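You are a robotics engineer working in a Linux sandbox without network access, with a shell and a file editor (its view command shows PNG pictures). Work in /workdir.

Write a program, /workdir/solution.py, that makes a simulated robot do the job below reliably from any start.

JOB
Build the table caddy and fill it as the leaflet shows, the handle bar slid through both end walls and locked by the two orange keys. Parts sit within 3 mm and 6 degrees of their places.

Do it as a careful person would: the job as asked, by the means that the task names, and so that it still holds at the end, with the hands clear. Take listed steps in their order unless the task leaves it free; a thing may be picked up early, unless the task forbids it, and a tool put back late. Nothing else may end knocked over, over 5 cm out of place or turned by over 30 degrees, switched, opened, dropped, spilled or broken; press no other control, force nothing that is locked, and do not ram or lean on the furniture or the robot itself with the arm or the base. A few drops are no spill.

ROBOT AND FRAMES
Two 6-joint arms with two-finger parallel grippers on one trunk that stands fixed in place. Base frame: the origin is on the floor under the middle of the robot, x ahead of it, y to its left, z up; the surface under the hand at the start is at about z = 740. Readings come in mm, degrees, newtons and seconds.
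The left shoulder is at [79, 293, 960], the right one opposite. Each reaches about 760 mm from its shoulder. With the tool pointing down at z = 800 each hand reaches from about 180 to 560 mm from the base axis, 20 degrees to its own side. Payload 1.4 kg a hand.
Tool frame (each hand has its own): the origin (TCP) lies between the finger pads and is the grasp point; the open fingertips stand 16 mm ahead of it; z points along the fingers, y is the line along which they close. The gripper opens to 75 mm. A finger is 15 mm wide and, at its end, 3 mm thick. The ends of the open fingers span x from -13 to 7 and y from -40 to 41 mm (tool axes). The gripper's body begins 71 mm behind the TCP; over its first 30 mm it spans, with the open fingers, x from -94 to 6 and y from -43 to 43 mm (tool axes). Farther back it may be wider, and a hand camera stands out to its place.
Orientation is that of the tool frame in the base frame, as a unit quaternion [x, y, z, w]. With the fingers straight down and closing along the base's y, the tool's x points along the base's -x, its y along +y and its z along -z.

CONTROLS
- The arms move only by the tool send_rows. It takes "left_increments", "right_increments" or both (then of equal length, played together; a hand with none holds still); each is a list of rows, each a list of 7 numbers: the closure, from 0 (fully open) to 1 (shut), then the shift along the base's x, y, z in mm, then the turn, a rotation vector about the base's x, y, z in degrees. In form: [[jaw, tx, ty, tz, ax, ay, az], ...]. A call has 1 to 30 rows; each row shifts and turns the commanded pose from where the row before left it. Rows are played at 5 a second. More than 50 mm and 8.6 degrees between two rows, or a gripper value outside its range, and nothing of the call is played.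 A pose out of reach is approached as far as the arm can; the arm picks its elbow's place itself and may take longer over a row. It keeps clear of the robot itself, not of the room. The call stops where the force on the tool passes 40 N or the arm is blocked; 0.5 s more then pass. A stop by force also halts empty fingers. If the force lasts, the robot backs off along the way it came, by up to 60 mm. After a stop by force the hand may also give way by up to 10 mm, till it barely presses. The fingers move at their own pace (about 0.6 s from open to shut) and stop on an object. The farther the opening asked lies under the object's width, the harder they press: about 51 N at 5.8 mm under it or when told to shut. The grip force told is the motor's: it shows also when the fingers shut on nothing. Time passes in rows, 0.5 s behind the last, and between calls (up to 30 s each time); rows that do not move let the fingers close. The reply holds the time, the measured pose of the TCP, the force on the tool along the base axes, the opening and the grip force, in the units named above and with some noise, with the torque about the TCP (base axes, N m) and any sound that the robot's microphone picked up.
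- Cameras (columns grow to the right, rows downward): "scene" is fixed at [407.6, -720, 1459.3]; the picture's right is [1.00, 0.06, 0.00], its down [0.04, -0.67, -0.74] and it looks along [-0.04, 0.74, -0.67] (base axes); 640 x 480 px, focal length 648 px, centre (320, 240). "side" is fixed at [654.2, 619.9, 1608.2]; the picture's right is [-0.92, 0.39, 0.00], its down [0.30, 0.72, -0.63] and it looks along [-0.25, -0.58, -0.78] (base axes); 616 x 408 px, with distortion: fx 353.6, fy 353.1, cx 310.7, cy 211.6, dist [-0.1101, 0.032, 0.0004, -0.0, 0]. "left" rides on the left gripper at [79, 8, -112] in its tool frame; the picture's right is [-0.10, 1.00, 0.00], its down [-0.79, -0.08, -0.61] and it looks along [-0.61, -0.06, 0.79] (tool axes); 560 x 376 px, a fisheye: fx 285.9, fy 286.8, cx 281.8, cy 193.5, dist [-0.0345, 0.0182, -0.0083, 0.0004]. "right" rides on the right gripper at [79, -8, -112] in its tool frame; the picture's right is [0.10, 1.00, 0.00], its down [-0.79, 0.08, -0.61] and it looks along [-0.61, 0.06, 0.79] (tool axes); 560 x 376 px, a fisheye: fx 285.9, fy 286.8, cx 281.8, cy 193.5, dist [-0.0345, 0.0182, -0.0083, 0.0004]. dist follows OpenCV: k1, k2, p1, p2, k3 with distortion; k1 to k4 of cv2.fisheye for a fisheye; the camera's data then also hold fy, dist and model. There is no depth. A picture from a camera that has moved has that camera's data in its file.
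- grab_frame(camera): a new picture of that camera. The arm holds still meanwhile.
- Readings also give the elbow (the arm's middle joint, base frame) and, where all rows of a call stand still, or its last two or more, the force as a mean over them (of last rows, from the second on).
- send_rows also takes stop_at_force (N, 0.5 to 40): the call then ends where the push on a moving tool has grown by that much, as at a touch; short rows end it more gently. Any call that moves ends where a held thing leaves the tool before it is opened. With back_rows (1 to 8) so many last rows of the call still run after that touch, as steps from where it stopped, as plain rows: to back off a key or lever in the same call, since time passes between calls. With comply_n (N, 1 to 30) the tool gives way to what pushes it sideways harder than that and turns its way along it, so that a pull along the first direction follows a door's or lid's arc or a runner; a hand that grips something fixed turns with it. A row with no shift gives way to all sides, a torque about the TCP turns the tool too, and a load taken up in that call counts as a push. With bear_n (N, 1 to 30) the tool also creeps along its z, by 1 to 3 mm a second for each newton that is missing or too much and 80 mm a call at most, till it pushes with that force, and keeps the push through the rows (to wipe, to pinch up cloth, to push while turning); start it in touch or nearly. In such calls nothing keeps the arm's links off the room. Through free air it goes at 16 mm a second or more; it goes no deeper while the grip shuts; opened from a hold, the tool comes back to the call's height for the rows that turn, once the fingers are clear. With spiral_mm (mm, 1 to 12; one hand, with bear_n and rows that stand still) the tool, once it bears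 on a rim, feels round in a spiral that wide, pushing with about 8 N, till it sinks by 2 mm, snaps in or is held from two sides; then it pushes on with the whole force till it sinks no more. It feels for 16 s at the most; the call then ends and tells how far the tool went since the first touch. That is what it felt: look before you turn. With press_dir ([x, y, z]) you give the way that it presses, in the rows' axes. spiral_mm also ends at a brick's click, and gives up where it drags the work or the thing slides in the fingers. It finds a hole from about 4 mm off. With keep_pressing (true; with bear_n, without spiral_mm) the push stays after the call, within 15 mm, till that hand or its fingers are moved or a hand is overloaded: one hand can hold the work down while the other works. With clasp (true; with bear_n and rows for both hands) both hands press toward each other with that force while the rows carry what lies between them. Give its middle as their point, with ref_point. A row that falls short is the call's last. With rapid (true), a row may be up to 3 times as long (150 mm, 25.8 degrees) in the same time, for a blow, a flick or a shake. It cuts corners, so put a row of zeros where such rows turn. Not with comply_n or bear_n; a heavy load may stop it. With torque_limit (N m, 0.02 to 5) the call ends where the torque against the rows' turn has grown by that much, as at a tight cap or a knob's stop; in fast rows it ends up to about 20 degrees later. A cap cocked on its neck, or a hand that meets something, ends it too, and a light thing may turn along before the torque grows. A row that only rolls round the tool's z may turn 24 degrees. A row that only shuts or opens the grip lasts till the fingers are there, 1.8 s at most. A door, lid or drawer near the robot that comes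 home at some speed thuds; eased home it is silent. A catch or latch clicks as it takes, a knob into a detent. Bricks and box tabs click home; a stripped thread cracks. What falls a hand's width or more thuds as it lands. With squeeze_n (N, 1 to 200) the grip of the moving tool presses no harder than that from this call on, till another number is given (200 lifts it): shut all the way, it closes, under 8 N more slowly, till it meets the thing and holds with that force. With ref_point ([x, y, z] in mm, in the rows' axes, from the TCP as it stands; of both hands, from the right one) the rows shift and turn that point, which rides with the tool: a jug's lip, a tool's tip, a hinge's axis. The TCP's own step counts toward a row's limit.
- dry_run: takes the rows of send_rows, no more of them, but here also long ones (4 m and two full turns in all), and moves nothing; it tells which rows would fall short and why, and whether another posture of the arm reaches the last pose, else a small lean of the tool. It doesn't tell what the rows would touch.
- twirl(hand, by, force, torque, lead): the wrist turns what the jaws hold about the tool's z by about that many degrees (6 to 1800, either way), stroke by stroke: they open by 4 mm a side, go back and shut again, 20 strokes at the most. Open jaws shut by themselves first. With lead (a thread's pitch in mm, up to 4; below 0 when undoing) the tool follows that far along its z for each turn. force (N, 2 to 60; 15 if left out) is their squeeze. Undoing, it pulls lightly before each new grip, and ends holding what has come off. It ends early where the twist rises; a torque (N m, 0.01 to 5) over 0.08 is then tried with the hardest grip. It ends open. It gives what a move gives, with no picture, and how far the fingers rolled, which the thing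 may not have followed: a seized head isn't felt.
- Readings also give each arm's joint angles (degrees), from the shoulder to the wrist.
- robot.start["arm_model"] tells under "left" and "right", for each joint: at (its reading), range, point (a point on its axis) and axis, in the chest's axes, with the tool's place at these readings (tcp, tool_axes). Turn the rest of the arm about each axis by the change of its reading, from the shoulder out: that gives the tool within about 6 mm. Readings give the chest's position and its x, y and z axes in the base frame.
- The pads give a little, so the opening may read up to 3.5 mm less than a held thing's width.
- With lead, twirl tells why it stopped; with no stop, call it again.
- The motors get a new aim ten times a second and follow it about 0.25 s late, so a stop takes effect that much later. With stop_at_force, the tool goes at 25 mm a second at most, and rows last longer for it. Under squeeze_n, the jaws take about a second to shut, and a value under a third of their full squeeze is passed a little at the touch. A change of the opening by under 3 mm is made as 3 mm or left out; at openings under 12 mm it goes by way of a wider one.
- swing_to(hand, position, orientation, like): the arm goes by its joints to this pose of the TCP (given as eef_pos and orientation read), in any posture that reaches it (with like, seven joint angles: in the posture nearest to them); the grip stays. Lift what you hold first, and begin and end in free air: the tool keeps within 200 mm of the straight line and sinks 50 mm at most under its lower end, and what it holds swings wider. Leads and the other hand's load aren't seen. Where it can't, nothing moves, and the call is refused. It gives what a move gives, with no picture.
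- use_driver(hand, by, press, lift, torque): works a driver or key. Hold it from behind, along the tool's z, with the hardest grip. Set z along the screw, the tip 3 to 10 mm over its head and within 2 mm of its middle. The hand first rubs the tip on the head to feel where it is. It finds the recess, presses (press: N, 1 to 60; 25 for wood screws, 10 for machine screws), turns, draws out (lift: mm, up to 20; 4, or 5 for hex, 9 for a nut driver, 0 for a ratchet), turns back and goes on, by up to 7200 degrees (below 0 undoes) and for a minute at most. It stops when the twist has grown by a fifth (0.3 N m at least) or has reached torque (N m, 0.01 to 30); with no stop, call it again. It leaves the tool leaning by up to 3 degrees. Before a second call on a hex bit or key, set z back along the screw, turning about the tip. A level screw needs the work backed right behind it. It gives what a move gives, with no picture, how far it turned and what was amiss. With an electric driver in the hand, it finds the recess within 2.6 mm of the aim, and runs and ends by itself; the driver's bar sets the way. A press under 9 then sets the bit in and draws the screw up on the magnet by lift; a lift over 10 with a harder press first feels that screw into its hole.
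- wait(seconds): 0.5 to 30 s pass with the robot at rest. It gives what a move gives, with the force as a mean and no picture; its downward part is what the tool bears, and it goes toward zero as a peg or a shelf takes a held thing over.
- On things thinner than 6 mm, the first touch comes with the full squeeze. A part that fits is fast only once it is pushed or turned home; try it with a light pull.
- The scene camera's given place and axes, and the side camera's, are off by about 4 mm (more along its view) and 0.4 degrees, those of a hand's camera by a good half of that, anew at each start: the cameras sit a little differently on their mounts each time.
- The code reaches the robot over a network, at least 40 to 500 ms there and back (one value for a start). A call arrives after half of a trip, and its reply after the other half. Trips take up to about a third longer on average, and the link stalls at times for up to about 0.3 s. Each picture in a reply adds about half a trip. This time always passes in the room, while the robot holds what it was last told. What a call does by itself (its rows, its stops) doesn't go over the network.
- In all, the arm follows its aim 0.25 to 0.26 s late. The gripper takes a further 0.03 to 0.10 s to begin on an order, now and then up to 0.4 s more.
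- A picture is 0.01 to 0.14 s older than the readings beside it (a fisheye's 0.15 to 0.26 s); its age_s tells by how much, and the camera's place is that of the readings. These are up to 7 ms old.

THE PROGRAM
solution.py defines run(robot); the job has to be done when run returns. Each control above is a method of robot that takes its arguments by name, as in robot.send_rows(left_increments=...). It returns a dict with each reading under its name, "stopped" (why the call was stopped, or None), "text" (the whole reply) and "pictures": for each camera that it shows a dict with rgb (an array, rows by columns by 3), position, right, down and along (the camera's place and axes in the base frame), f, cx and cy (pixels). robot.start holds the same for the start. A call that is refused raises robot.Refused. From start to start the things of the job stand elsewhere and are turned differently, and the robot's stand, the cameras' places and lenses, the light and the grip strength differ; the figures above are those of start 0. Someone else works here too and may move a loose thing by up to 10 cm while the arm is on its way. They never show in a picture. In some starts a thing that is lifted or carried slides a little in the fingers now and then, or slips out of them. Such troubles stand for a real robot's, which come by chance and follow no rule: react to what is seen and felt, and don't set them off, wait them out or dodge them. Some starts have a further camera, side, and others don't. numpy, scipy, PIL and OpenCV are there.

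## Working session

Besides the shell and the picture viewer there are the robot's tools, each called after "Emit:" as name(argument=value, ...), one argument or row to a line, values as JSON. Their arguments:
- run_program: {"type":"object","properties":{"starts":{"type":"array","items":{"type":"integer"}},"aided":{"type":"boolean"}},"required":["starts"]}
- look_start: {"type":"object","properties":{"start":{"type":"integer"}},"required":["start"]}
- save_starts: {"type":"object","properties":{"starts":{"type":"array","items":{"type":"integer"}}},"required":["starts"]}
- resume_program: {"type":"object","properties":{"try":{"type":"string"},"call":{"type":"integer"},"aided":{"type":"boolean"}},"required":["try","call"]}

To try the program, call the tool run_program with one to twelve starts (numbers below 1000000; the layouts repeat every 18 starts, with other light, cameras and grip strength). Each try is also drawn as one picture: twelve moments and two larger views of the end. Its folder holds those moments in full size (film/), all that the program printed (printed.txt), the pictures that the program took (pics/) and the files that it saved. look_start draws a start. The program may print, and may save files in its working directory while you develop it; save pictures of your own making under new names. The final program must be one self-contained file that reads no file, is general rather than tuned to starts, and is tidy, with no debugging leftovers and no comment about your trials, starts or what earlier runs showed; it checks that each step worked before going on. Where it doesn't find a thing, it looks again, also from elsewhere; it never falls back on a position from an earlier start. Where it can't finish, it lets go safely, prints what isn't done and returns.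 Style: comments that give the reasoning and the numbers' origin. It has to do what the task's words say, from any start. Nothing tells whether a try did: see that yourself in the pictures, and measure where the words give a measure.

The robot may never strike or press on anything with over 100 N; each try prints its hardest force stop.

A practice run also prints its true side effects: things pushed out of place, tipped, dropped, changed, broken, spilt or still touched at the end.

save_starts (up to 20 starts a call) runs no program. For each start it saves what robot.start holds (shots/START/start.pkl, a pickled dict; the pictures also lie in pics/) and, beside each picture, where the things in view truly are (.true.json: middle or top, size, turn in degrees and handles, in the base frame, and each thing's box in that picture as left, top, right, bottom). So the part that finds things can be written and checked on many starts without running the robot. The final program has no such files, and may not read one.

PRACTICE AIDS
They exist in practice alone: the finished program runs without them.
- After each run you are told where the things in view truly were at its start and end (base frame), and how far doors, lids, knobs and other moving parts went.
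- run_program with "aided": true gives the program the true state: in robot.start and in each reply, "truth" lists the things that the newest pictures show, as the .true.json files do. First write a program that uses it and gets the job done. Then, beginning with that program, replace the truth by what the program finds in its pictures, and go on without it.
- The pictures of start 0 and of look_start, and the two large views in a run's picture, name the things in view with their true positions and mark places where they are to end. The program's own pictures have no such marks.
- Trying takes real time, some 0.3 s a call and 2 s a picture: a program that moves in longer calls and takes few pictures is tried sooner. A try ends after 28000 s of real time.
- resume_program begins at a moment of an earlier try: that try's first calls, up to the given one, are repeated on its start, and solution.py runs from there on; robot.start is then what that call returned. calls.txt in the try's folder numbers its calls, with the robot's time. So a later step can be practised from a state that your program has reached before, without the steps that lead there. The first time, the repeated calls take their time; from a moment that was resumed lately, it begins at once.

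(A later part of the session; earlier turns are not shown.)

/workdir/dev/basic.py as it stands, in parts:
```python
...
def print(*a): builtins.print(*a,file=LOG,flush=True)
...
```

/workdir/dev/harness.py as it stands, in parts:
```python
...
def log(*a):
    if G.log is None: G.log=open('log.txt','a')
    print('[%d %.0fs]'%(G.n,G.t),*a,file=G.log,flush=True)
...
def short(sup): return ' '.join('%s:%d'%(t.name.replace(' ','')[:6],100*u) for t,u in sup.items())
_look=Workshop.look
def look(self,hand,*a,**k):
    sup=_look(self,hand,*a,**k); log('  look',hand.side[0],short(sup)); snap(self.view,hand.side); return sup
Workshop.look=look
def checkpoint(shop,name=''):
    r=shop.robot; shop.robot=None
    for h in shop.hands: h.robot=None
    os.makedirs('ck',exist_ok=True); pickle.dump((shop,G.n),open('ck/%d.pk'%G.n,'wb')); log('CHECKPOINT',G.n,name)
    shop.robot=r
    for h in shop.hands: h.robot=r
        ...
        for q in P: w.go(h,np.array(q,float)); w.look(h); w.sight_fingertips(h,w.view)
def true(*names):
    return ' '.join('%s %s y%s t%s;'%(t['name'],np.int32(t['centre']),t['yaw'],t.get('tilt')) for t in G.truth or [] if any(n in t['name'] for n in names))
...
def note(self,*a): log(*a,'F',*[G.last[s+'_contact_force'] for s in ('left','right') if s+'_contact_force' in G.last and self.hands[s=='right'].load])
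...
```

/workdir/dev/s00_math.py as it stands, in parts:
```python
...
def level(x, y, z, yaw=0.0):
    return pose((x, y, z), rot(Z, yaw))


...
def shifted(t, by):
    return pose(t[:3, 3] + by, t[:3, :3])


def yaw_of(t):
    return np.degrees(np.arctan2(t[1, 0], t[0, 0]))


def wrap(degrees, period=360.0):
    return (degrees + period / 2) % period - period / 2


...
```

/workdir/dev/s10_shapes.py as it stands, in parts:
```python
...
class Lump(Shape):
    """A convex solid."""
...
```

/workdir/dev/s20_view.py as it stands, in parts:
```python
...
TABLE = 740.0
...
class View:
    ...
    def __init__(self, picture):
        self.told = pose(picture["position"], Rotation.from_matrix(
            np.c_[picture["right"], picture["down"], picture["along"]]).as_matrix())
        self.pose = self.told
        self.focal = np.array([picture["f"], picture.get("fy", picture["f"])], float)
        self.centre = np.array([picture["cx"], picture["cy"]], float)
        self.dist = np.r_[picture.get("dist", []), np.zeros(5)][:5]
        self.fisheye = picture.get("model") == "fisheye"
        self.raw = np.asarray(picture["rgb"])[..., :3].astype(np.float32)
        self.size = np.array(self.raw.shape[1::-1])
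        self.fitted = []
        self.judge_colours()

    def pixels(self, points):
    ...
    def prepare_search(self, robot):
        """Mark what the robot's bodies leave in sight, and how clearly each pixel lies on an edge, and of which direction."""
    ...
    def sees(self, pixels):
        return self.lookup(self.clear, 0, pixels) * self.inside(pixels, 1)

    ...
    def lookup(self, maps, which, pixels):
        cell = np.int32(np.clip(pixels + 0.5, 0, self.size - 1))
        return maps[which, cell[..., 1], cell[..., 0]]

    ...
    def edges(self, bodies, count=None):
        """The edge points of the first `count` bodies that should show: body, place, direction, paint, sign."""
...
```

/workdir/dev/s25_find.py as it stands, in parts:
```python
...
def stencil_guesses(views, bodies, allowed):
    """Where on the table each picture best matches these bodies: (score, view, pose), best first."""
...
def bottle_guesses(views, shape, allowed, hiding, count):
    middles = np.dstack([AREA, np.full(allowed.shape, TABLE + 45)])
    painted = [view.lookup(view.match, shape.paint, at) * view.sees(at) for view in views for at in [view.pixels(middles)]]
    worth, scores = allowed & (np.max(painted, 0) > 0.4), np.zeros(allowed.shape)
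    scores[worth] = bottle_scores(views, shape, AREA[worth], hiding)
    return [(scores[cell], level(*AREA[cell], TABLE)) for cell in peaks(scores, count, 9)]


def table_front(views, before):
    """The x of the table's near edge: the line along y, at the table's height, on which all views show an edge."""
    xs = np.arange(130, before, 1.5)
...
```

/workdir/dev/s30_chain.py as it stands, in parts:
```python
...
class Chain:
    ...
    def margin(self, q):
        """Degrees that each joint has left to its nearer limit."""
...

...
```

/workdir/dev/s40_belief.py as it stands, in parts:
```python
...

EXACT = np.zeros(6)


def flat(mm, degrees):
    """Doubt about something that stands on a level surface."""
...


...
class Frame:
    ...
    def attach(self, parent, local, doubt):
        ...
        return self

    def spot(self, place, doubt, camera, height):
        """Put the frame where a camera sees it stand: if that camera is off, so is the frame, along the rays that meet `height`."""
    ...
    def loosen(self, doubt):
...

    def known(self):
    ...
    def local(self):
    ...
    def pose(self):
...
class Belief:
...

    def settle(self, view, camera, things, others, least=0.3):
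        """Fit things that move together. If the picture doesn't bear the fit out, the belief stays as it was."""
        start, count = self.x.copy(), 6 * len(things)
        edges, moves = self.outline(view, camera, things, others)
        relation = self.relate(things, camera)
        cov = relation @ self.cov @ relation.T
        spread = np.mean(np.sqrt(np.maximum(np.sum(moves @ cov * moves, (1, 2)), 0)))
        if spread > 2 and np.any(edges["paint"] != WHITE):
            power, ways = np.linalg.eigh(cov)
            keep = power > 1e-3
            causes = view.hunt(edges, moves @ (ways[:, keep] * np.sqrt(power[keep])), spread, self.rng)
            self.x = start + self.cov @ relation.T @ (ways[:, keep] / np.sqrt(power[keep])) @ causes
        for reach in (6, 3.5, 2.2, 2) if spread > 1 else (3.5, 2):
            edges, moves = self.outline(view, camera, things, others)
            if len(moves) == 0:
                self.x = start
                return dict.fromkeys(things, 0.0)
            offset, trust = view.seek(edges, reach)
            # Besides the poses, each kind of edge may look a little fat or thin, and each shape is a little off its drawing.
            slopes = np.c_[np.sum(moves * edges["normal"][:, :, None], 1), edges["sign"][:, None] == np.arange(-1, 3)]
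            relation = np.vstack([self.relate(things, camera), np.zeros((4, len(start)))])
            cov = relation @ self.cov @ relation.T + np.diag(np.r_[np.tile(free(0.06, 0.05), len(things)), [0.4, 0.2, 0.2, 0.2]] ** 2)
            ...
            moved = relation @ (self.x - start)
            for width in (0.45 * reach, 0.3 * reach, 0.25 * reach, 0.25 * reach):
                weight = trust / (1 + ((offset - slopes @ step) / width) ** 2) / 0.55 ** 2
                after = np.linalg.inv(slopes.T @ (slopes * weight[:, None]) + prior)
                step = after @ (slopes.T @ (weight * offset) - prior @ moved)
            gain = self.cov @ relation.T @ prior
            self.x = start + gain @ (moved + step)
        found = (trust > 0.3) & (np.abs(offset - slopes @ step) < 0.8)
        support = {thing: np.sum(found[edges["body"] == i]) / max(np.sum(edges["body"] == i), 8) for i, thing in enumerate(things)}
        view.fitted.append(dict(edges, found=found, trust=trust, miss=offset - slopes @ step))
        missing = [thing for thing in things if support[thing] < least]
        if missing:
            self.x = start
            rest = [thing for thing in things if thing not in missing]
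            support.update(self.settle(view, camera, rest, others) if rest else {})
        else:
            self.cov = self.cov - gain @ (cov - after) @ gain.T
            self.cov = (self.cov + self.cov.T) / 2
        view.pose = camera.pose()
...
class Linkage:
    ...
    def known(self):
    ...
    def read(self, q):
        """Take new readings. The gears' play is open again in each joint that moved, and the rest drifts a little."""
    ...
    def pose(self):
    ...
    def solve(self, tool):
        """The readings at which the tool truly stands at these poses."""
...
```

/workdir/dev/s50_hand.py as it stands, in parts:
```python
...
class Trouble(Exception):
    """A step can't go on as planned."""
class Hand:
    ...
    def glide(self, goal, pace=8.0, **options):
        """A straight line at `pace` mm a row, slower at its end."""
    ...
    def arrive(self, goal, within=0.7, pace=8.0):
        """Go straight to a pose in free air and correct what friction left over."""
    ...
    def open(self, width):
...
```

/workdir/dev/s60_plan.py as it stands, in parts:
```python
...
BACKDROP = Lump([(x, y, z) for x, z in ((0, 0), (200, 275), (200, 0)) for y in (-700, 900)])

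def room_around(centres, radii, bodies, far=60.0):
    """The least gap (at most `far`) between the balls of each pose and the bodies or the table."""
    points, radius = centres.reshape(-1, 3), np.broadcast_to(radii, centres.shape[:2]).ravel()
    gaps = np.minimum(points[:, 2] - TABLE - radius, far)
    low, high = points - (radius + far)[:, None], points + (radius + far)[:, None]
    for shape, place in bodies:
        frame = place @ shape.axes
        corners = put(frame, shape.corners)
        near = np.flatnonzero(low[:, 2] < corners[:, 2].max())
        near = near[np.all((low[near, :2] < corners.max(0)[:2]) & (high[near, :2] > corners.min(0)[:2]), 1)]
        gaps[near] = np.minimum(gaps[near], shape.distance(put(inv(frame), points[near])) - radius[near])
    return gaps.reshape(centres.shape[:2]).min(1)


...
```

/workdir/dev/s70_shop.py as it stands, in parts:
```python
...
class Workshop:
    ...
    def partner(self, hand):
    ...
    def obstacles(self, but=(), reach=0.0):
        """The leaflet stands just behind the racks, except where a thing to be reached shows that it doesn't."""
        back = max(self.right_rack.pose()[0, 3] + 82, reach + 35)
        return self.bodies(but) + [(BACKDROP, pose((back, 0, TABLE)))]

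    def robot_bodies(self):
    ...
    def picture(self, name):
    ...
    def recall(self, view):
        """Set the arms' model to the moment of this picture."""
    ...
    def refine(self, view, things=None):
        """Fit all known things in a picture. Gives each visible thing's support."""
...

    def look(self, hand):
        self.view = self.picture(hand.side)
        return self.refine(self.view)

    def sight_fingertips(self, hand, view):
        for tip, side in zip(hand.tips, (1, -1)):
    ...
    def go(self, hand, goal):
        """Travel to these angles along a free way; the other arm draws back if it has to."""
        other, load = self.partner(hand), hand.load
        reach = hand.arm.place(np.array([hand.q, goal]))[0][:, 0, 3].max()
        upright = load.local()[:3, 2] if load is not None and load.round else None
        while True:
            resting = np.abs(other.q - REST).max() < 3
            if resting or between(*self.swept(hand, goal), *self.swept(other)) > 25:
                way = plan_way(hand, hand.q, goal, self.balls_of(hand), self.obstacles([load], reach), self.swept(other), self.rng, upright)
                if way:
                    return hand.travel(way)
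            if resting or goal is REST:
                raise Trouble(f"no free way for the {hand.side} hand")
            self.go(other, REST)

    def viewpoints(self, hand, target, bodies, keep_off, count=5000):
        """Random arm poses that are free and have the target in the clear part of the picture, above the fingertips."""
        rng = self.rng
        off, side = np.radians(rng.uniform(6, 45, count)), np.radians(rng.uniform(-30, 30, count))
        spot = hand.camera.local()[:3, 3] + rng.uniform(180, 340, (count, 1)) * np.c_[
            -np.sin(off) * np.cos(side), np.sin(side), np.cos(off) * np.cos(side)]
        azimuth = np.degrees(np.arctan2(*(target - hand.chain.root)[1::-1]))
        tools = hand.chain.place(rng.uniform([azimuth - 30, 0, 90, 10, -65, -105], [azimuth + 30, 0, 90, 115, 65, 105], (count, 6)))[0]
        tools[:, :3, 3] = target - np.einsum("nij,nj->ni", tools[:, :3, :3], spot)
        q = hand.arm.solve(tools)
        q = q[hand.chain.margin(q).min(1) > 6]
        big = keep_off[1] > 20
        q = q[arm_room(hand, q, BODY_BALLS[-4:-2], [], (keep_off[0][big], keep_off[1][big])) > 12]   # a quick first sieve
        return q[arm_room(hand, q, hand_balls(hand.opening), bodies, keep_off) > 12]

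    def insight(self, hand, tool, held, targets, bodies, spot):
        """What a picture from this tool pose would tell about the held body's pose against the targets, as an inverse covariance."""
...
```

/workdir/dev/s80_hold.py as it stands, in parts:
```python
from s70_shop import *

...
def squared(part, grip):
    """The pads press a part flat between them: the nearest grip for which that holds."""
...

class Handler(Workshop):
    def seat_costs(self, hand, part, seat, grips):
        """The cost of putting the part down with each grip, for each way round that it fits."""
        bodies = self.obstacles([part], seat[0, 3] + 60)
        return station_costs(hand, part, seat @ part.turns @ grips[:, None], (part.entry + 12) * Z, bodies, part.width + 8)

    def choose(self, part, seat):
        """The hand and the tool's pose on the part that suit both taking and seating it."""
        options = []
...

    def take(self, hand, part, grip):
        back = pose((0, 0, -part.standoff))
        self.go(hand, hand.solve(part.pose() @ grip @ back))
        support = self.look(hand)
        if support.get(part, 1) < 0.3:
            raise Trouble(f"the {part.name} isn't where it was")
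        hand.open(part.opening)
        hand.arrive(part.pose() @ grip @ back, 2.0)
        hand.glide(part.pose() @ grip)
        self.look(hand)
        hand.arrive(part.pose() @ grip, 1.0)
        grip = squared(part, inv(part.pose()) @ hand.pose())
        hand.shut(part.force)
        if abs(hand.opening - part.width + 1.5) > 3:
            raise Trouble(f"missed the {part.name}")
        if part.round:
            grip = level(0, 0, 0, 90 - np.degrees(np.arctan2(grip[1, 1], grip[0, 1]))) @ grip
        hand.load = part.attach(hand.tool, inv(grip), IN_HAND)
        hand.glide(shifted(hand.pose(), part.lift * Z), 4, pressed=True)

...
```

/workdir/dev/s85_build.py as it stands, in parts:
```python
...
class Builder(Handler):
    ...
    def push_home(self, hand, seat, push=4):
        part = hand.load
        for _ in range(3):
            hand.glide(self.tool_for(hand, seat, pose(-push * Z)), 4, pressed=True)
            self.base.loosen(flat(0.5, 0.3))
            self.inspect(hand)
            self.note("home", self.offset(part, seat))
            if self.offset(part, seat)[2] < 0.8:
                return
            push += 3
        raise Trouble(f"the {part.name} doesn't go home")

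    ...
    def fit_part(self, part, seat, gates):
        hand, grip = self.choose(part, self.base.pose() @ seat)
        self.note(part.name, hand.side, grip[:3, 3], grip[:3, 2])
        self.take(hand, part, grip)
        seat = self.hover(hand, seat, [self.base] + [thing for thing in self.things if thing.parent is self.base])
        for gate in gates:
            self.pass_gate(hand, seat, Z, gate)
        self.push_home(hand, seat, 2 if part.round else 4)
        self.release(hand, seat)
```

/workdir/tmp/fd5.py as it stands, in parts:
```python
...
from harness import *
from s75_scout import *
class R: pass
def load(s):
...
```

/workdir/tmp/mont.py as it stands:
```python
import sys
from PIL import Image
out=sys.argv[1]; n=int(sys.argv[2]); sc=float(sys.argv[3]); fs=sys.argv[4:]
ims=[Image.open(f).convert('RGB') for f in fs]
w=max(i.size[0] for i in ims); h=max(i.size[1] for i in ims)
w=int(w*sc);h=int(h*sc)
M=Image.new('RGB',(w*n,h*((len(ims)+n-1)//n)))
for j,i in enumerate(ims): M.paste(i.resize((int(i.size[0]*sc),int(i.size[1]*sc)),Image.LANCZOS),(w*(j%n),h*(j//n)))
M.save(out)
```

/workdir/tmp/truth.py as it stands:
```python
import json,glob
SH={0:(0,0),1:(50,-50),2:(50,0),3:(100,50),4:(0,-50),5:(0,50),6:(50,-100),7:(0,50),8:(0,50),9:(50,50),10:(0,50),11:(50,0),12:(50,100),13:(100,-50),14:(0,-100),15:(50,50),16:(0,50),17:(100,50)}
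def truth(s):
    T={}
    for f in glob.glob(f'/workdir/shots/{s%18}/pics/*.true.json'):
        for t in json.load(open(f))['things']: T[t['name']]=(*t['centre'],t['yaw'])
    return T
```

```bash
cd /workdir; export OMP_NUM_THREADS=1; python - <<'E'
s=open('dev/s40_belief.py').read()
s=s.replace('''        support = {thing: np.sum(found[edges["body"] == i]) / max(np.sum(edges["body"] == i), 8) for i, thing in enumerate(things)}
''','''        view.shown.update({thing: max(np.sum(edges["body"] == i), 8) for i, thing in enumerate(things)})
        support = {thing: np.sum(found[edges["body"] == i]) / view.shown[thing] for i, thing in enumerate(things)}
''')
s=s.replace('''                self.x = start
                return dict.fromkeys(things, 0.0)''','''                self.x = start
                view.shown.update(dict.fromkeys(things, 0))
                return dict.fromkeys(things, 0.0)''')
s=s.replace("def settle(self, view, camera, things, others, least=0.3):","def settle(self, view, camera, things, others):").replace("support[thing] < least]","support[thing] < SEEN]")
s=s.replace('''EXACT = np.zeros(6)
''','''EXACT = np.zeros(6)
SEEN = 0.3   # a thing counts as seen if this share of its edges is found
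''')
open('dev/s40_belief.py','w').write(s)
s=open('dev/s20_view.py').read()
s=s.replace("        self.fitted = []\n","        self.fitted, self.shown = [], {}\n")
open('dev/s20_view.py','w').write(s)
s=open('dev/s70_shop.py').read()
s=s.replace('''        back = max(self.right_rack.pose()[0, 3] + 82, reach + 35)
        return self.bodies(but) + [(BACKDROP, pose((back, 0, TABLE)))]
''','''        if not self.right_rack.known():
            return [(UNSEEN, np.eye(4)), (BACKDROP, pose((560, 0, TABLE)))]
        back = max(self.right_rack.pose()[0, 3] + 82, reach + 35)
        return self.bodies(but) + [(BACKDROP, pose((back, 0, TABLE)))]
''')
s=s.replace('''    def look(self, hand):
        self.view = self.picture(hand.side)
        return self.refine(self.view)

''','')
open('dev/s70_shop.py','w').write(s)
s=open('dev/s60_plan.py').read()
s=s.replace('''

def room_around''','''
# Until the table has been searched, anything as tall as an end wall in its rack may stand anywhere on it.
UNSEEN = Lump([(x, y, z) for x in (200, 800) for y in (-900, 900) for z in (TABLE, TABLE + 145)])


def room_around''',1)
open('dev/s60_plan.py','w').write(s)
s=open('dev/s80_hold.py').read()
s=s.replace('from s70_shop','from s75_scout').replace('Handler(Workshop)','Handler(Scout)')
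open('dev/s80_hold.py','w').write(s)
E
cat > dev/s75_scout.py <<'E'
from s70_shop import *

# ---------------------------------------------------------------- finding things

# Angles from which the hands' cameras overlook the table between them, the fingers well above all that stands on it.
LOOKOUTS = {"left": [(15, 0, 75, 85, 0, 10), (-30, 5, 72, 83, 0, -20), (-5, -10, 90, 100, 0, 0)],
            "right": [(35, 5, 72, 83, 0, 20), (0, 0, 75, 85, 0, 0), (15, -10, 90, 100, 0, 10)]}


class Scout(Workshop):
    front = AREA[0, 0, 0]   # x of the table's near edge

    def family(self, thing):
        return [thing] + [other for other in self.things if other.parent is thing]

    def searchable(self, name):
        view = self.picture(name)
        view.prepare_search(self.robot_bodies())
        return view

    def overlook(self, hands, jitter):
        """Pictures from the lookouts, each moved at random by up to `jitter` degrees, and from the scene camera."""
        views = []
        for hand in hands:
            for q in LOOKOUTS[hand.side]:
                self.go(hand, q + jitter * self.rng.uniform(-1, 1, 6) * (1, 0.3, 0.3, 0.6, 1, 2))
                views.append(self.searchable(hand.side))
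                self.sight_fingertips(hand, views[-1])
                self.refine(views[-1])
        return views + [self.searchable("scene")]

    def bears_out(self, thing, views, place):
        """Fit a thing with all that stands in it, from a guess made in the first view. Gives the share of its edges found."""
        self.recall(views[0])
        thing.spot(place, flat(5, 4), views[0].camera, place[2, 3])
        found = shown = 0
        for view in views:
            for member, share in self.refine(view, self.family(thing)).items():
                found, shown = found + share * view.shown[member], shown + view.shown[member]
            if found < SEEN * shown:
                break
        return found / (shown + 100)   # a few edges prove little

    def find_plate(self, thing, height, views, allowed):
        """Search for something flat that lies at this height; the likeliest guesses are checked in all pictures."""
        belief, sheets = self.belief, [part for part in self.family(thing)[1:] if not part.round]
        bodies = [(thing.shape, pose((0, 0, height)))] + [(part.shape, pose((0, 0, height)) @ part.local()) for part in sheets]
        for view in views:
            self.recall(view)
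        before = kept = belief.x.copy(), belief.cov.copy(), thing.anchor
        best, tried = 0.4, []
        for _, view, place in stencil_guesses(views, bodies, allowed):
            if len(tried) < 6 and not any(np.linalg.norm(gap(place, other)) < 15 for other in tried):
                tried.append(place)
                belief.x, belief.cov = before[0].copy(), before[1].copy()
                place = place @ level(0, 0, height, self.slots_turn(view, place) if thing is self.base else 0)
                share = self.bears_out(thing, sorted(views, key=lambda other: other is not view), place)
                self.note("   guess", thing.name, place[:2, 3], round(yaw_of(place)), round(share, 2))
                if share > best:
                    best, kept = share, (belief.x.copy(), belief.cov.copy(), thing.anchor)
        belief.x, belief.cov, thing.anchor = kept
        self.recall(views[-1])
        return kept is not before

    def slots_turn(self, view, place):
        return 0

    def find_bottle(self, part, views, allowed):
        for view in views:
            self.recall(view)
        others = self.bodies([part])
        middles = np.c_[AREA[allowed], np.full(allowed.sum(), TABLE + 12)]
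        allowed = allowed.copy()
        allowed[allowed] = room_around(middles[:, None], np.zeros(1), others) > 11.9
        guesses = bottle_guesses(views, part.shape, allowed, others, 3)
        self.note("   guess", part.name, [(round(score, 2), place[:2, 3]) for score, place in guesses])
        score, place = guesses[0]
        if score < 0.3:
            return False
        part.attach(None, place, flat(3, 0))
        for view in views:
            self.refine(view, [part])
        return True

    def survey(self):
        """Find everything; what isn't found is looked for again from other places."""
        views = []
        for jitter in (0, 10, 15, 15):
            views = views[-7:] + self.overlook(self.hands, jitter)
            for thing, height in ((self.right_rack, 18), (self.left_rack, 18), (self.key_block, 24), (self.base, 12), (self.bar, 18)):
                if not thing.known():
                    self.find_plate(thing, TABLE + height, views, AREA[..., 0] > self.front)
            if self.bar.known():
                self.cradle.attach(None, self.bar.pose(), EXACT)
            if self.right_rack.known() and self.left_rack.known():
                for view in views:
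                    self.recall(view)
                self.front = table_front(views, min(put(place @ shape.axes, shape.corners)[:, 0].min() for shape, place in self.bodies()) + 10)[0]
                for part in self.bottles:
                    if not part.known():
                        self.find_bottle(part, views, (AREA[..., 0] > self.front + 15) & (AREA[..., 0] < self.right_rack.pose()[0, 3] + 200))
            missing = [thing.name for thing in self.things if not thing.known()]
            if not missing:
                return
        raise Trouble("can't find the " + ", ".join(missing))

    def look(self, hand):
        self.view = self.picture(hand.side)
        return self.refine(self.view)
E
cat > tmp/fd6.py <<'E'
from fd5 import *
Workshop.note=lambda self,*a: print(*a) if VERB else 0
VERB=sys.argv[1]=='v'
for s in map(int,sys.argv[2:]):
    w,V=load(s); dx,dy=SH[s]; T=truth(s); t0=time.time()
    def ov(h,j):
        if j: raise Trouble('again')
        return V
    w.overlook=ov
    try: w.survey()
    except Trouble as e: print(e)
    o=[]
    for t,tr in [(w.left_rack,(470+dx,250+dy,-90)),(w.right_rack,(470+dx,-155+dy,-90)),(w.key_block,(385+dx,-295+dy,-90)),(w.base,np.array(T['caddy base'])[[0,1,3]]),(w.bar,(325+dx,-130+dy,-90))]+[(b,T[b.name][:2]) for b in w.bottles]:
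        o.append(t.name[:4]+(' %.0f,%.0f'%tuple(t.pose()[:2,3]-tr[:2])+(' %.0fd'%wrap(yaw_of(t.pose())-tr[2],180) if len(tr)>2 else '') if t.known() else ' ???'))
    print(s,'%.0fs'%(time.time()-t0),' | '.join(o),'front',w.front-dx,flush=True)
E
sed -i 's/^_look=Workshop.look/_look=Scout.look/; s/^Workshop.look=look/Scout.look=look/' dev/harness.py
(python tmp/fd6.py v 0 1 > tmp/o1.txt 2>&1 &  python tmp/fd6.py q 2 3 4 5 6 7 8 > tmp/o2.txt 2>&1; wait); cat tmp/o1.txt tmp/o2.txt
```

```text
   guess right rack [ 474.5 -158. ] -90 0.76
   guess right rack [ 467.5 -133.5] -98 0.76
   guess right rack [ 499.  -161.5] -98 0.76
   guess right rack [ 513.  -112.5] -98 0.53
   guess right rack [ 485.  -147.5] -82 0.76
   guess right rack [ 478.  -196.5] -82 0.05
   guess left rack [464.  251.5] -90 0.71
   guess left rack [467.5 248. ] 90 0.71
   guess left rack [471.  286.5] -98 0.67
   guess left rack [460.5 206. ] -98 0.7
   guess left rack [ 422.  -154.5] -90 0.21
   guess left rack [471. 213.] -82 0.26
   guess key block [ 380.  -294.5] -90 0.77
   guess key block [ 418.5 -305. ] -120 0.33
   guess key block [ 338.  -294.5] 90 0.32
   guess key block [ 425.5 -291. ] -82 0.34
   guess key block [ 341.5 -280.5] -135 0.09
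   guess base [443.   62.5] 135 0.72
   guess base [443.  66.] -45 0.72
   guess base [474.5  97.5] -38 0.21
   guess base [481.5  34.5] -128 0.16
   guess base [411.5  24. ] 135 0.18
   guess base [415.   20.5] -38 0.22
   guess handle bar [ 320.5 -126.5] -90 0.79
   guess handle bar [ 429.  -147.5] -90 0.42
   guess handle bar [ 432.5 -168.5] -90 0.03
   guess handle bar [457. 598.] -90 0.2
   guess handle bar [411.5 594.5] -90 0.14
   guess handle bar [ 320.5 -165. ] -90 0.65
   guess salt shaker [(np.float64(0.37), array([282. , 370.5])), (np.float64(0.2), array([ 310. , -343.5])), (np.float64(0.2), array([ 471., -284.]))]
   guess pepper shaker [(np.float64(0.7), array([569., 255.])), (np.float64(0.14), array([604., 248.])), (np.float64(0.13), array([611. ,  97.5]))]
   guess sauce bottle [(np.float64(0.69), array([278.5,  31. ])), (np.float64(0.15), array([289.,  66.])), (np.float64(0.08), array([296.,  -4.]))]
   guess mustard bottle [(np.float64(0.73), array([555. , 412.5])), (np.float64(0.16), array([576. , 447.5])), (np.float64(0.1), array([544.5, 377.5]))]
0 22s left -5,1 0d | righ -4,2 0d | key  -4,2 0d | base -4,1 0d | hand -4,1 0d | salt -5,1 | pepp -6,1 | sauc -4,1 | must -5,0 front 191.5
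   guess right rack [ 509.5 -203.5] -90 0.76
   guess right rack [ 534. -235.] -90 0.77
   guess right rack [ 460.5 -175.5] -90 0.77
   guess right rack [ 474.5 -151. ] -90 0.76
   guess right rack [ 527.  -196.5] -82 0.77
   guess right rack [ 457. -137.] -82 0.53
   guess left rack [537.5 192. ] 90 0.71
   guess left rack [534.  195.5] -90 0.71
   guess left rack [541.  230.5] -98 0.71
   guess left rack [534.  153.5] -98 0.56
   guess left rack [ 492.  -210.5] -90 0.15
   guess left rack [537.5 157. ] 90 0.64
   guess key block [ 446.5 -343.5] -90 0.73
   guess key block [ 404.5 -343.5] -90 0.33
   guess key block [ 488.5 -336.5] -75 0.26
   guess key block [ 408.  -357.5] -53 0.05
   guess key block [ 492.  -343.5] -90 0.28
   guess key block [541.  496.5] -180 0.05
   guess base [376.5 -28.5] -75 0.63
   guess base [376.5 -35.5] 105 0.63
   guess base [383.5 -67. ] -165 0.21
   guess base [366.  10.] -165 0.15
   guess base [415. -25.] -75 0.32
   guess base [387.  -70.5] 15 0.18
   guess handle bar [376.5 493. ] -180 0.23
   guess handle bar [338. 493.] 0 0.21
   guess handle bar [485.  552.5] -90 0.19
   guess handle bar [ 390.5 -172. ] -90 0.78
   guess handle bar [296. 493.] -180 0.16
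   guess handle bar [439.5 549. ] -90 0.17
   guess salt shaker [(np.float64(0.54), array([600.5, -56.5])), (np.float64(0.21), array([702. ,  55.5])), (np.float64(0.2), array([723., -39.]))]
   guess pepper shaker [(np.float64(0.73), array([338., 262.])), (np.float64(0.18), array([327.5, 227. ])), (np.float64(0.17), array([348.5, 297. ]))]
   guess sauce bottle [(np.float64(0.88), array([523.5,  34.5])), (np.float64(0.12), array([558.5,  20.5])), (np.float64(0.09), array([562. ,  55.5]))]
   guess mustard bottle [(np.float64(0.84), array([373., 402.])), (np.float64(0.12), array([362.5, 363.5])), (np.float64(0.11), array([383.5, 437. ]))]
1 25s left 14,-1 0d | righ 12,-2 -0d | key  15,1 0d | base 15,0 -0d | hand 15,5 -1d | salt 14,0 | pepp 14,-1 | sauc 14,1 | must 13,-2 front 210.5
2 24s left 3,-3 -0d | righ 1,-1 -0d | key  1,-1 -0d | base 2,-1 -1d | hand 2,-0 -0d | salt 3,-3 | pepp 2,-2 | sauc 3,-2 | must 4,-2 front 197.0
3 26s left -11,-1 1d | righ -7,-1 1d | key  -6,-0 0d | base -9,-1 1d | hand -7,-2 1d | salt -9,-0 | pepp -13,-3 | sauc -14,-1 | must -11,-2 front 189.0
4 26s left -4,0 -0d | righ -6,1 -1d | key  -7,2 -1d | base -4,3 -1d | hand -5,3 -0d | salt -4,2 | pepp -3,1 | sauc -3,2 | must -2,1 front 191.5
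5 23s left -3,2 -0d | righ -4,3 -0d | key  -4,3 -0d | base -4,2 0d | hand -3,4 -0d | salt -3,3 | pepp -2,4 | sauc -3,4 | must -2,3 front 194.5
6 23s left -7,-2 0d | righ -3,-1 0d | key  -3,-1 0d | base -4,-1 0d | hand -4,-1 0d | salt -5,-1 | pepp -5,-1 | sauc -5,-1 | must -6,-0 front 191.0
7 25s left -2,1 -0d | righ -4,3 -0d | key  -4,3 -0d | base -2,2 -1d | hand -3,3 -0d | salt -0,2 | pepp -2,0 | sauc -2,3 | must -2,2 front 194.5
8 25s left 3,-2 0d | righ 3,-1 -0d | key  3,-1 -0d | base 3,-2 0d | hand 3,-1 0d | salt 4,-2 | pepp 4,-1 | sauc 3,-2 | must 4,-2 front 199.0
```

```bash
cd /workdir; export OMP_NUM_THREADS=1; python - <<'E'
s=open('dev/s75_scout.py').read()
s=s.replace('''                place = place @ level(0, 0, height, self.slots_turn(view, place) if thing is self.base else 0)
                share = self.bears_out(thing, sorted(views, key=lambda other: other is not view), place)
''','''                share = self.bears_out(thing, sorted(views, key=lambda other: other is not view), shifted(place, height * Z))
''')
s=s.replace("            if len(tried) < 6 and not any(","            if best < 0.62 and len(tried) < 6 and not any(")
s=s.replace('''        belief.x, belief.cov, thing.anchor = kept
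        self.recall(views[-1])
        return kept is not before

    def slots_turn(self, view, place):
        return 0
''','''        belief.x, belief.cov, thing.anchor = kept
        if kept is not before and thing is self.base and not sheets:
            self.turn_base(views)
        self.recall(views[-1])
        return kept is not before

    def turn_base(self, views):
        """The bare base is square but for its slots: take the way round at which they fall on dark spots."""
        slots, wood = np.array([(x, y, 0) for x in (-33, -28, -23, 23, 28, 33) for y in (-PITCH, 0, PITCH)]), np.zeros(2)
        for view in views:
            self.recall(view)
            at = view.pixels([put(self.base.pose() @ level(0, 0, 0, yaw), slots) for yaw in (0, 90)])
            wood += np.sum(view.lookup(view.match, WOOD, at) * view.sees(at).min(0), 1)
        self.note("   slots", wood)
        if wood[0] > wood[1]:
            self.base.attach(None, self.base.pose() @ level(0, 0, 0, 90), flat(3, 1))
            for view in views:
                self.refine(view, [self.base])
''')
s=s[:s.index('    def look(self, hand):')]+'''    def relocate(self, thing, views):
        """Search round a loose thing's last place: someone may have moved it by up to 10 cm."""
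        last = thing.pose()
        allowed = (np.linalg.norm(AREA - last[:2, 3], axis=2) < 135) & (AREA[..., 0] > self.front)
        if thing in self.bottles:
            return self.find_bottle(thing, views, allowed)
        found = self.find_plate(thing, last[2, 3], views, allowed)
        if found and abs(wrap(yaw_of(thing.pose()) - yaw_of(last))) > 90:   # it looks the same both ways round
            thing.attach(None, thing.pose() @ level(0, 0, 0, 180), flat(2, 1))
            self.refine(views[0], self.family(thing))
        return found

    def look(self, hand):
        """Refine all that this hand's camera sees, and follow up what should show but doesn't. Gives each visible thing's support."""
        self.view = view = self.picture(hand.side)
        support = self.refine(view)
        for thing in [self.base] + self.bottles:
            if thing.parent is None and support.get(thing, 1) < SEEN and view.shown[thing] > 30:
                view.prepare_search(self.robot_bodies())
                if self.relocate(thing, [view, self.searchable("scene")]):
                    support[thing] = 1.0
        return support
'''
open('dev/s75_scout.py','w').write(s)

s=open('dev/s80_hold.py').read()
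a=s.index('    def take('); b=s.index('        grip = squared(')
s=s[:a]+'''    def approach(self, part, seat):
        """Bring the open fingers to a part, just clear of it, and make sure that it is there. Gives the hand and its grip."""
        for _ in range(4):
            hand, grip = self.choose(part, self.base.pose() @ seat)
            self.note(part.name, hand.side, grip[:3, 3], grip[:3, 2])
            place = part.pose()
            hand.open(part.opening)
            self.go(hand, hand.solve(place @ grip @ pose((0, 0, -part.standoff))))
            if self.look(hand).get(part, 1) < SEEN and not self.recover(hand, part):
                break
            if np.linalg.norm(gap(place, part.pose())[0]) < 12:
                return hand, grip
        raise Trouble(f"the {part.name} isn't where it was")

    def recover(self, hand, part):
        """A part that doesn't show where it should may lean in its rack; a loose one is looked for from farther off."""
        if part.parent is None:
            return any(self.relocate(part, self.overlook([hand], jitter)) for jitter in (0, 15))
        for doubt in ((1, 0.5, 0.5, 2, 0.5, 0.5), (4, 1, 2, 4, 3, 1)):
            part.loosen(doubt)
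            if self.refine(self.view, [part]).get(part, 0) >= SEEN:
                return True
        return False

    def take(self, hand, part, grip):
        hand.arrive(part.pose() @ grip @ pose((0, 0, -part.standoff)), 2.0)
        hand.glide(part.pose() @ grip)
        self.look(hand)
        hand.arrive(part.pose() @ grip, 1.0)
'''+s[b:]
open('dev/s80_hold.py','w').write(s)

s=open('dev/s85_build.py').read()
s=s.replace('''        hand, grip = self.choose(part, self.base.pose() @ seat)
        self.note(part.name, hand.side, grip[:3, 3], grip[:3, 2])
''','''        hand, grip = self.approach(part, seat)
''').replace("depth=6","depth=5").replace("[2] < 0.8:","[2] < (2 if part.round else 0.8):")
open('dev/s85_build.py','w').write(s)
s=open('dev/s70_shop.py').read()
s=s.replace('''        other, load = self.partner(hand), hand.load
        reach =''','''        other, load = self.partner(hand), hand.load
        if hand.chain.margin(goal).min() < 0.5:
            raise Trouble(f"the {hand.side} hand can't reach")
        reach =''')
s=s.replace("bodies, keep_off) > 12]\n\n","bodies, keep_off) > 18]\n\n")
open('dev/s70_shop.py','w').write(s)
s=open('dev/harness.py').read()
a=s.index('SL=['); b=s.index('def true(')
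s=s[:a]+s[b:]
open('dev/harness.py','w').write(s)
E
cat > solution.py <<'E'
import sys; sys.path.insert(0,'/workdir/dev')
from harness import *
@main
def run(robot):
    w=Builder(robot); w.survey(); checkpoint(w,'survey')
    for p,y in zip(w.walls,(-56,0,56)): w.fit_part(p,level(0,y,0),[8.5]); checkpoint(w,p.name)
    w.fit_part(w.cross,level(0,0,0,90),[48,26]); checkpoint(w,'cross')
    for p,xy in zip(w.bottles,((-28,-28),(28,-28),(-28,28),(28,28))): w.fit_part(p,level(*xy,0),[48]); checkpoint(w,p.name); log(true(p.name,'base'))
    for p,x in zip(w.ends,(56,-56)): w.fit_part(p,level(x,0,0,90),[48,26]); checkpoint(w,p.name)
E
python tmp/fd6.py v 4 | cut -c1-150 | tail -14
```

```text
   guess right rack [ 467.5 -203.5] -98 0.78
   guess left rack [464. 199.] -90 0.73
   guess key block [ 376.5 -343.5] -90 0.67
   guess base [334.5  10. ] 0 0.62
   slots [ 95.4 100. ]
   guess handle bar [ 313.5 -179. ] -90 0.77
   guess salt shaker [(np.float64(0.39), array([247. , 160.5])), (np.float64(0.18), array([ 453.5, -312. ])), (np.float64(0.17), array([208.5,  -0.5])
   guess pepper shaker [(np.float64(0.83), array([348.5, 391.5])), (np.float64(0.21), array([296., 556.])), (np.float64(0.17), array([338. , 356.5]))]
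   guess sauce bottle [(np.float64(0.68), array([250.5, 279.5])), (np.float64(0.16), array([257.5, 314.5])), (np.float64(0.09), array([226. , 244.5]))
   guess mustard bottle [(np.float64(0.87), array([422. , 377.5])), (np.float64(0.17), array([439.5, 412.5])), (np.float64(0.15), array([408. , 342.5]
4 11s left -7,2 -1d | righ -11,3 -1d | key  -13,4 -1d | base -9,5 -1d | hand -10,6 -1d | salt -8,5 | pepp -6,3 | sauc -6,5 | must -5,3 front 188.5
```

Emit:
run_program(
  starts=[4],
  aided=true,
)

```text
start 4: the program ran to its end; ended at 599 s after 323 calls; force stops 0; side effects: cd end1 is still touched; picture: runs/020_start4/film.png
truly, at the start (base frame, mm): caddy base middle [339.0, 6.0, 746.0], turned 180.0 degrees; side wall middle [425.0, 200.0, 778.0], turned -90.0 degrees; side wall middle [515.0, 200.0, 778.0], turned -90.0 degrees; tabbed divider middle [470.0, 200.0, 778.0], turned -90.0 degrees; cross divider middle [425.0, -205.0, 770.0], turned -90.0 degrees; end wall middle [470.0, -205.0, 815.0], turned -90.0 degrees; end wall middle [515.0, -205.0, 815.0], turned -90.0 degrees; handle bar middle [325.0, -180.0, 758.0], turned -90.0 degrees; orange key middle [363.0, -345.0, 770.0], turned -90.0 degrees; orange key middle [407.0, -345.0, 770.0], turned -90.0 degrees; salt shaker middle [255.0, 154.0, 780.0], turned 157.0 degrees; pepper shaker middle [354.0, 388.0, 780.0], turned 112.0 degrees; sauce bottle middle [256.0, 274.0, 791.0], turned 112.0 degrees; mustard bottle middle [429.0, 376.0, 791.0], turned -60.0 degrees; leaflet middle [723.0, 84.0, 873.0], turned -96.0 degrees
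truly, at the end (base frame, mm): caddy base middle [339.0, 8.0, 746.0], turned 180.0 degrees; side wall middle [338.0, -48.0, 772.0], turned -1.0 degrees; side wall middle [339.0, 64.0, 772.0], turned -1.0 degrees; tabbed divider middle [339.0, 8.0, 772.0], turned -1.0 degrees; cross divider middle [339.0, 8.0, 776.0], turned -90.0 degrees; end wall middle [395.0, 7.0, 821.0], turned -90.0 degrees; end wall middle [514.0, -205.0, 837.0], turned -90.0 degrees; handle bar middle [325.0, -180.0, 758.0], turned -90.0 degrees; orange key middle [363.0, -345.0, 770.0], turned -90.0 degrees; orange key middle [407.0, -345.0, 770.0], turned -90.0 degrees; salt shaker middle [309.0, -22.0, 792.0], turned 81.0 degrees; pepper shaker middle [367.0, -22.0, 792.0], turned 82.0 degrees; sauce bottle middle [312.0, 35.0, 803.0], turned 51.0 degrees; mustard bottle middle [367.0, 36.0, 803.0], turned -106.0 degrees; leaflet middle [723.0, 84.0, 873.0], turned -96.0 degrees; red letter o middle [485.0, -590.0, 783.0], turned -90.0 degrees
```

```bash
cd /workdir; cut -c1-200 runs/020_start4/log.txt | grep -v "  look" | tail -70
```

```text
[20 29s]    guess salt shaker [(np.float64(0.47), array([250.5, 157. ])), (np.float64(0.19), array([663.5, 279.5])), (np.float64(0.18), array([208.5, 139.5]))] F
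[20 29s]    guess pepper shaker [(np.float64(0.82), array([348.5, 388. ])), (np.float64(0.21), array([296. , 552.5])), (np.float64(0.19), array([219., 297.]))] F
[20 29s]    guess sauce bottle [(np.float64(0.77), array([250.5, 276. ])), (np.float64(0.16), array([257.5, 311. ])), (np.float64(0.09), array([229.5, 241. ]))] F
[20 29s]    guess mustard bottle [(np.float64(0.86), array([425.5, 377.5])), (np.float64(0.16), array([411.5, 342.5])), (np.float64(0.15), array([439.5, 412.5]))] F
[20 29s] CHECKPOINT 20 survey
[20 29s] side wall left [ 0.  0. 31.] [ 0.  0. -1.] F
[26 50s]    guess sauce bottle [(np.float64(0.71), array([254., 276.])), (np.float64(0.17), array([219. , 272.5])), (np.float64(0.12), array([226. , 237.5]))] F
[43 84s] gate 8.5 [ 0.51 -0.77 12.97  0.01 -0.19 -0.09] [ 0.91 -0.29  7.28 -0.19 -0.14  0.06] F [1.3, -0.9, 9.5]
[47 87s]    seen [-0.26 -0.26  4.31 -0.2   0.02  0.07] F
[54 97s] gate 8.5 [ 0.29 -0.31 11.71 -0.18 -0.02  0.1 ] [ 0.16  0.16  4.32  0.21  0.17 -0.03] F [-0.6, 0.3, 1.2]
[59 102s] home [ 0.16 -0.05  0.   -0.09  0.21  0.07] F
[62 109s] CHECKPOINT 62 side wall
[62 109s] tabbed divider left [ 0.  0. 31.] [ 0.  0. -1.] F
[68 119s]    guess sauce bottle [(np.float64(0.71), array([254., 276.])), (np.float64(0.17), array([229.5, 241. ])), (np.float64(0.12), array([271.5, 311. ]))] F
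[83 147s] gate 8.5 [ 0.23 -0.33 12.32  0.03 -0.   -0.2 ] [-0.15  0.07  3.6  -0.04 -0.07 -0.09] F [0.6, -0.1, 1.1]
[88 152s] home [ 0.    0.15  0.08 -0.08  0.01 -0.05] F
[91 159s] CHECKPOINT 91 tabbed divider
[91 159s] side wall left [ 0.  0. 31.] [ 0.  0. -1.] F
[110 195s] gate 8.5 [ 0.08 -0.27 12.33 -0.02 -0.   -0.12] [-0.59 -0.47  4.42 -0.13  0.04 -0.04] F [-1.9, 0.6, 1.7]
[115 200s] home [-0.39 -0.02 -0.25  0.12  0.16  0.01] F
[118 208s] CHECKPOINT 118 side wall
[118 208s] cross divider right [28.43 -0.   41.66] [-0.64  0.   -0.77] F
[141 257s] gate 48 [-0.23  0.49 52.34  0.1   0.04  0.09] [ 0.2   0.02 42.57 -0.04 -0.08 -0.04] F [-0.4, -0.5, 1.2]
[151 270s] gate 26 [-0.4  -0.63 29.88 -0.19 -0.04  0.09] [ 0.31 -1.08 19.35 -0.45 -0.2  -0.17] F [-0.8, -1.5, 0.3]
[156 276s] home [-0.7   0.46  0.18  0.02  0.64  0.04] F
[159 282s] CHECKPOINT 159 cross
[159 282s] salt shaker left [ 0.    0.   82.45] [ 0.  0. -1.] F
[178 321s] gate 48 [ 0.51 -0.41 51.42 -0.03 -0.03 -0.17] [ 0.26 -0.8  42.19 -0.3  -0.04 -0.08] F [0.1, 0.6, 0.6]
[183 329s] home [ 2.87 -0.37 -0.6  -0.12  0.13 -0.32] F
[186 335s] CHECKPOINT 186 salt shaker
[186 335s] caddy base [339   8 746] y180.0 t0; salt shaker [309 -22 792] y81.0 t0;
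[186 335s] pepper shaker left [-1.56  0.   82.33] [ 0.16  0.   -0.99] F
[195 350s]    guess pepper shaker [(np.float64(0.57), array([348.5, 388. ])), (np.float64(0.19), array([383.5, 388. ])), (np.float64(0.11), array([366., 423.]))] F
[210 378s] gate 48 [ 1.66 -0.03 53.26 -0.01 -0.21  0.09] [-0.31 -0.58 42.52  0.04 -0.03 -0.09] F [-0.4, 0.1, 0.5]
[215 386s] home [ 0.17 -0.89  1.17  0.03  0.57 -0.08] F
[218 393s] CHECKPOINT 218 pepper shaker
[218 393s] caddy base [339   8 746] y180.0 t0; pepper shaker [367 -22 792] y82.0 t0;
[218 393s] sauce bottle left [ 0.    0.   91.95] [ 0.  0. -1.] F
[236 428s] gate 48 [-0.31 -0.58 51.24 -0.01  0.12 -0.23] [ 0.59  1.03 44.16  0.07 -0.16 -0.03] F [0.3, 0.9, 1.0]
[241 436s] home [-0.39 -0.07 -0.51 -0.1   0.23 -0.05] F
[244 442s] CHECKPOINT 244 sauce bottle
[244 442s] caddy base [339   8 746] y180.0 t0; sauce bottle [312  35 803] y51.0 t0;
[244 442s] mustard bottle left [-1.56  0.   91.83] [ 0.16  0.   -0.99] F
[266 486s] gate 48 [-0.66  0.46 51.49  0.04  0.09 -0.13] [-0.02 -0.28 42.49  0.09  0.09 -0.17] F [0.0, 0.5, 1.1]
[271 494s] home [ 0.3  -0.29 -0.72  0.06  0.12 -0.14] F
[274 500s] CHECKPOINT 274 mustard bottle
[274 500s] caddy base [339   8 746] y180.0 t0; mustard bottle [367  36 803] y-106.0 t0;
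[274 500s] end wall right [  2.76  -0.   122.61] [-0.28  0.   -0.96] F
[296 548s] gate 48 [-0.13  0.94 53.42  0.08  0.03 -0.  ] [ 0.26  0.21 44.1  -0.02 -0.09  0.12] F [0.9, 1.1, 1.0]
[303 557s] gate 26 [ 0.56  0.09 29.87 -0.04 -0.06  0.03] [ 0.12 -0.89 20.02  0.02  0.02  0.16] F [1.7, 1.2, 0.4]
[308 564s] home [-0.01 -0.16 -0.11 -0.15  0.03  0.06] F
[311 570s] CHECKPOINT 311 end wall
[311 570s] end wall right [  2.76  -0.   122.61] [-0.28  0.   -0.96] F
[323 599s] Traceback (most recent call last):
  File "/workdir/dev/harness.py", line 54, in run
    try: body(Proxy(robot))
         ~~~~^^^^^^^^^^^^^^
  File "solution.py", line 9, in run
    for p,x in zip(w.ends,(56,-56)): w.fit_part(p,level(x,0,0,90),[48,26]); checkpoint(w,p.name)
                                     ~~~~~~~~~~^^^^^^^^^^^^^^^^^^^^^^^^^^^
  File "/workdir/dev/s85_build.py", line 51, in fit_part
    seat = self.hover(hand, seat, [self.base] + [thing for thing in self.things if thing.parent is self.base])
  File "/workdir/dev/s80_hold.py", line 82, in hover
    self.go(hand, hand.solve(tools[2]))
    ~~~~~~~^^^^^^^^^^^^^^^^^^^^^^^^^^^^
  File "/workdir/dev/s70_shop.py", line 118, in go
    raise Trouble(f"no free way for the {hand.side} hand")
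s50_hand.Trouble: no free way for the right hand

[323 599s] real 644 s
```

View /workdir/runs/020_start4/film.png

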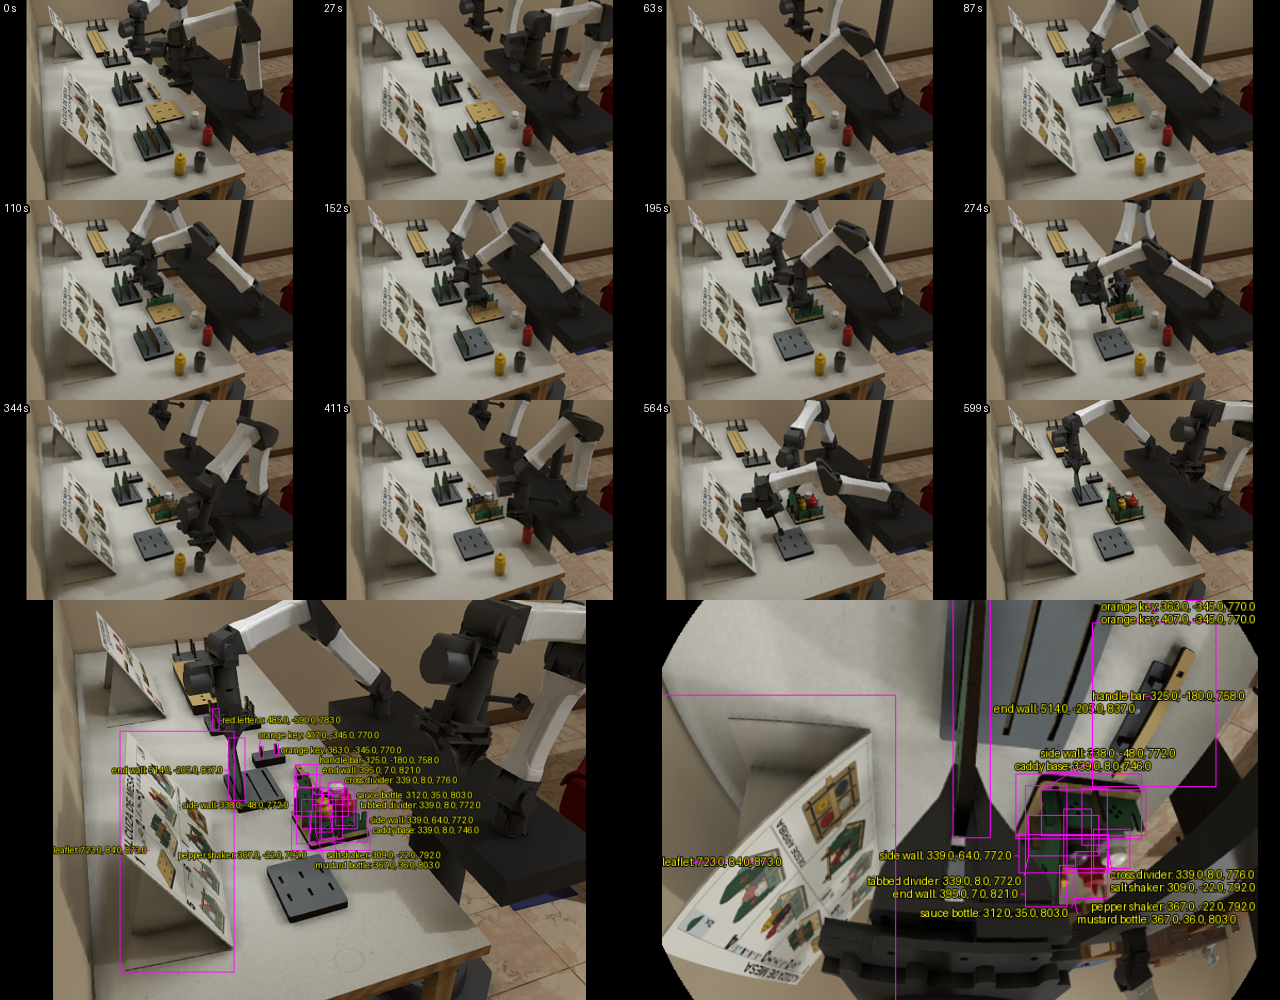

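```bash
cd /workdir; export OMP_NUM_THREADS=1; sed -n '/salt shaker left/,/CHECKPOINT 186/p' runs/020_start4/log.txt | cut -c1-200; ls runs/020_start4/ov | tr '\n' ' ' | grep -o "16[0-9].png\|17[0-9].png\|18[0-9].png" | tr '\n' ' '; cd runs/020_start4/ov; python ../../../tmp/mont.py ../../../tmp/a.png 3 0.58 $(ls | awk -F. '$1>160 && $1<186')
```

```text
[159 282s] salt shaker left [ 0.    0.   82.45] [ 0.  0. -1.] F
[163 289s]   look l leftra:71 base:98 sidewa:64 tabbed:71 sidewa:66 crossd:84 saltsh:97
[166 294s]   look l leftra:28 base:98 tabbed:58 sidewa:68 crossd:32 saltsh:94
[174 314s]   look r leftra:96 rightr:100 keyblo:98 base:97 sidewa:68 tabbed:75 sidewa:64 crossd:52 endwal:56 endwal:92 saltsh:94 pepper:90 sauceb:76 handle:89 key:97 key:100
[176 316s]   look l rightr:63 keyblo:100 base:98 sidewa:77 tabbed:81 sidewa:27 crossd:97 endwal:71 endwal:75 saltsh:56 handle:87 key:92 key:100
[178 321s] gate 48 [ 0.51 -0.41 51.42 -0.03 -0.03 -0.17] [ 0.26 -0.8  42.19 -0.3  -0.04 -0.08] F [0.1, 0.6, 0.6]
[181 326s]   look r rightr:100 keyblo:96 base:89 sidewa:65 tabbed:70 sidewa:0 crossd:52 endwal:60 endwal:90 saltsh:85 pepper:90 sauceb:74 handle:89 key:100 key:100
[183 329s]   look l rightr:79 keyblo:100 base:96 sidewa:76 tabbed:80 sidewa:46 endwal:82 saltsh:45 handle:92 key:93 key:100 crossd:93
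[183 329s] home [ 2.87 -0.37 -0.6  -0.12  0.13 -0.32] F
[186 335s] CHECKPOINT 186 salt shaker
163.png 166.png 174.png 176.png 181.png 183.png 
```

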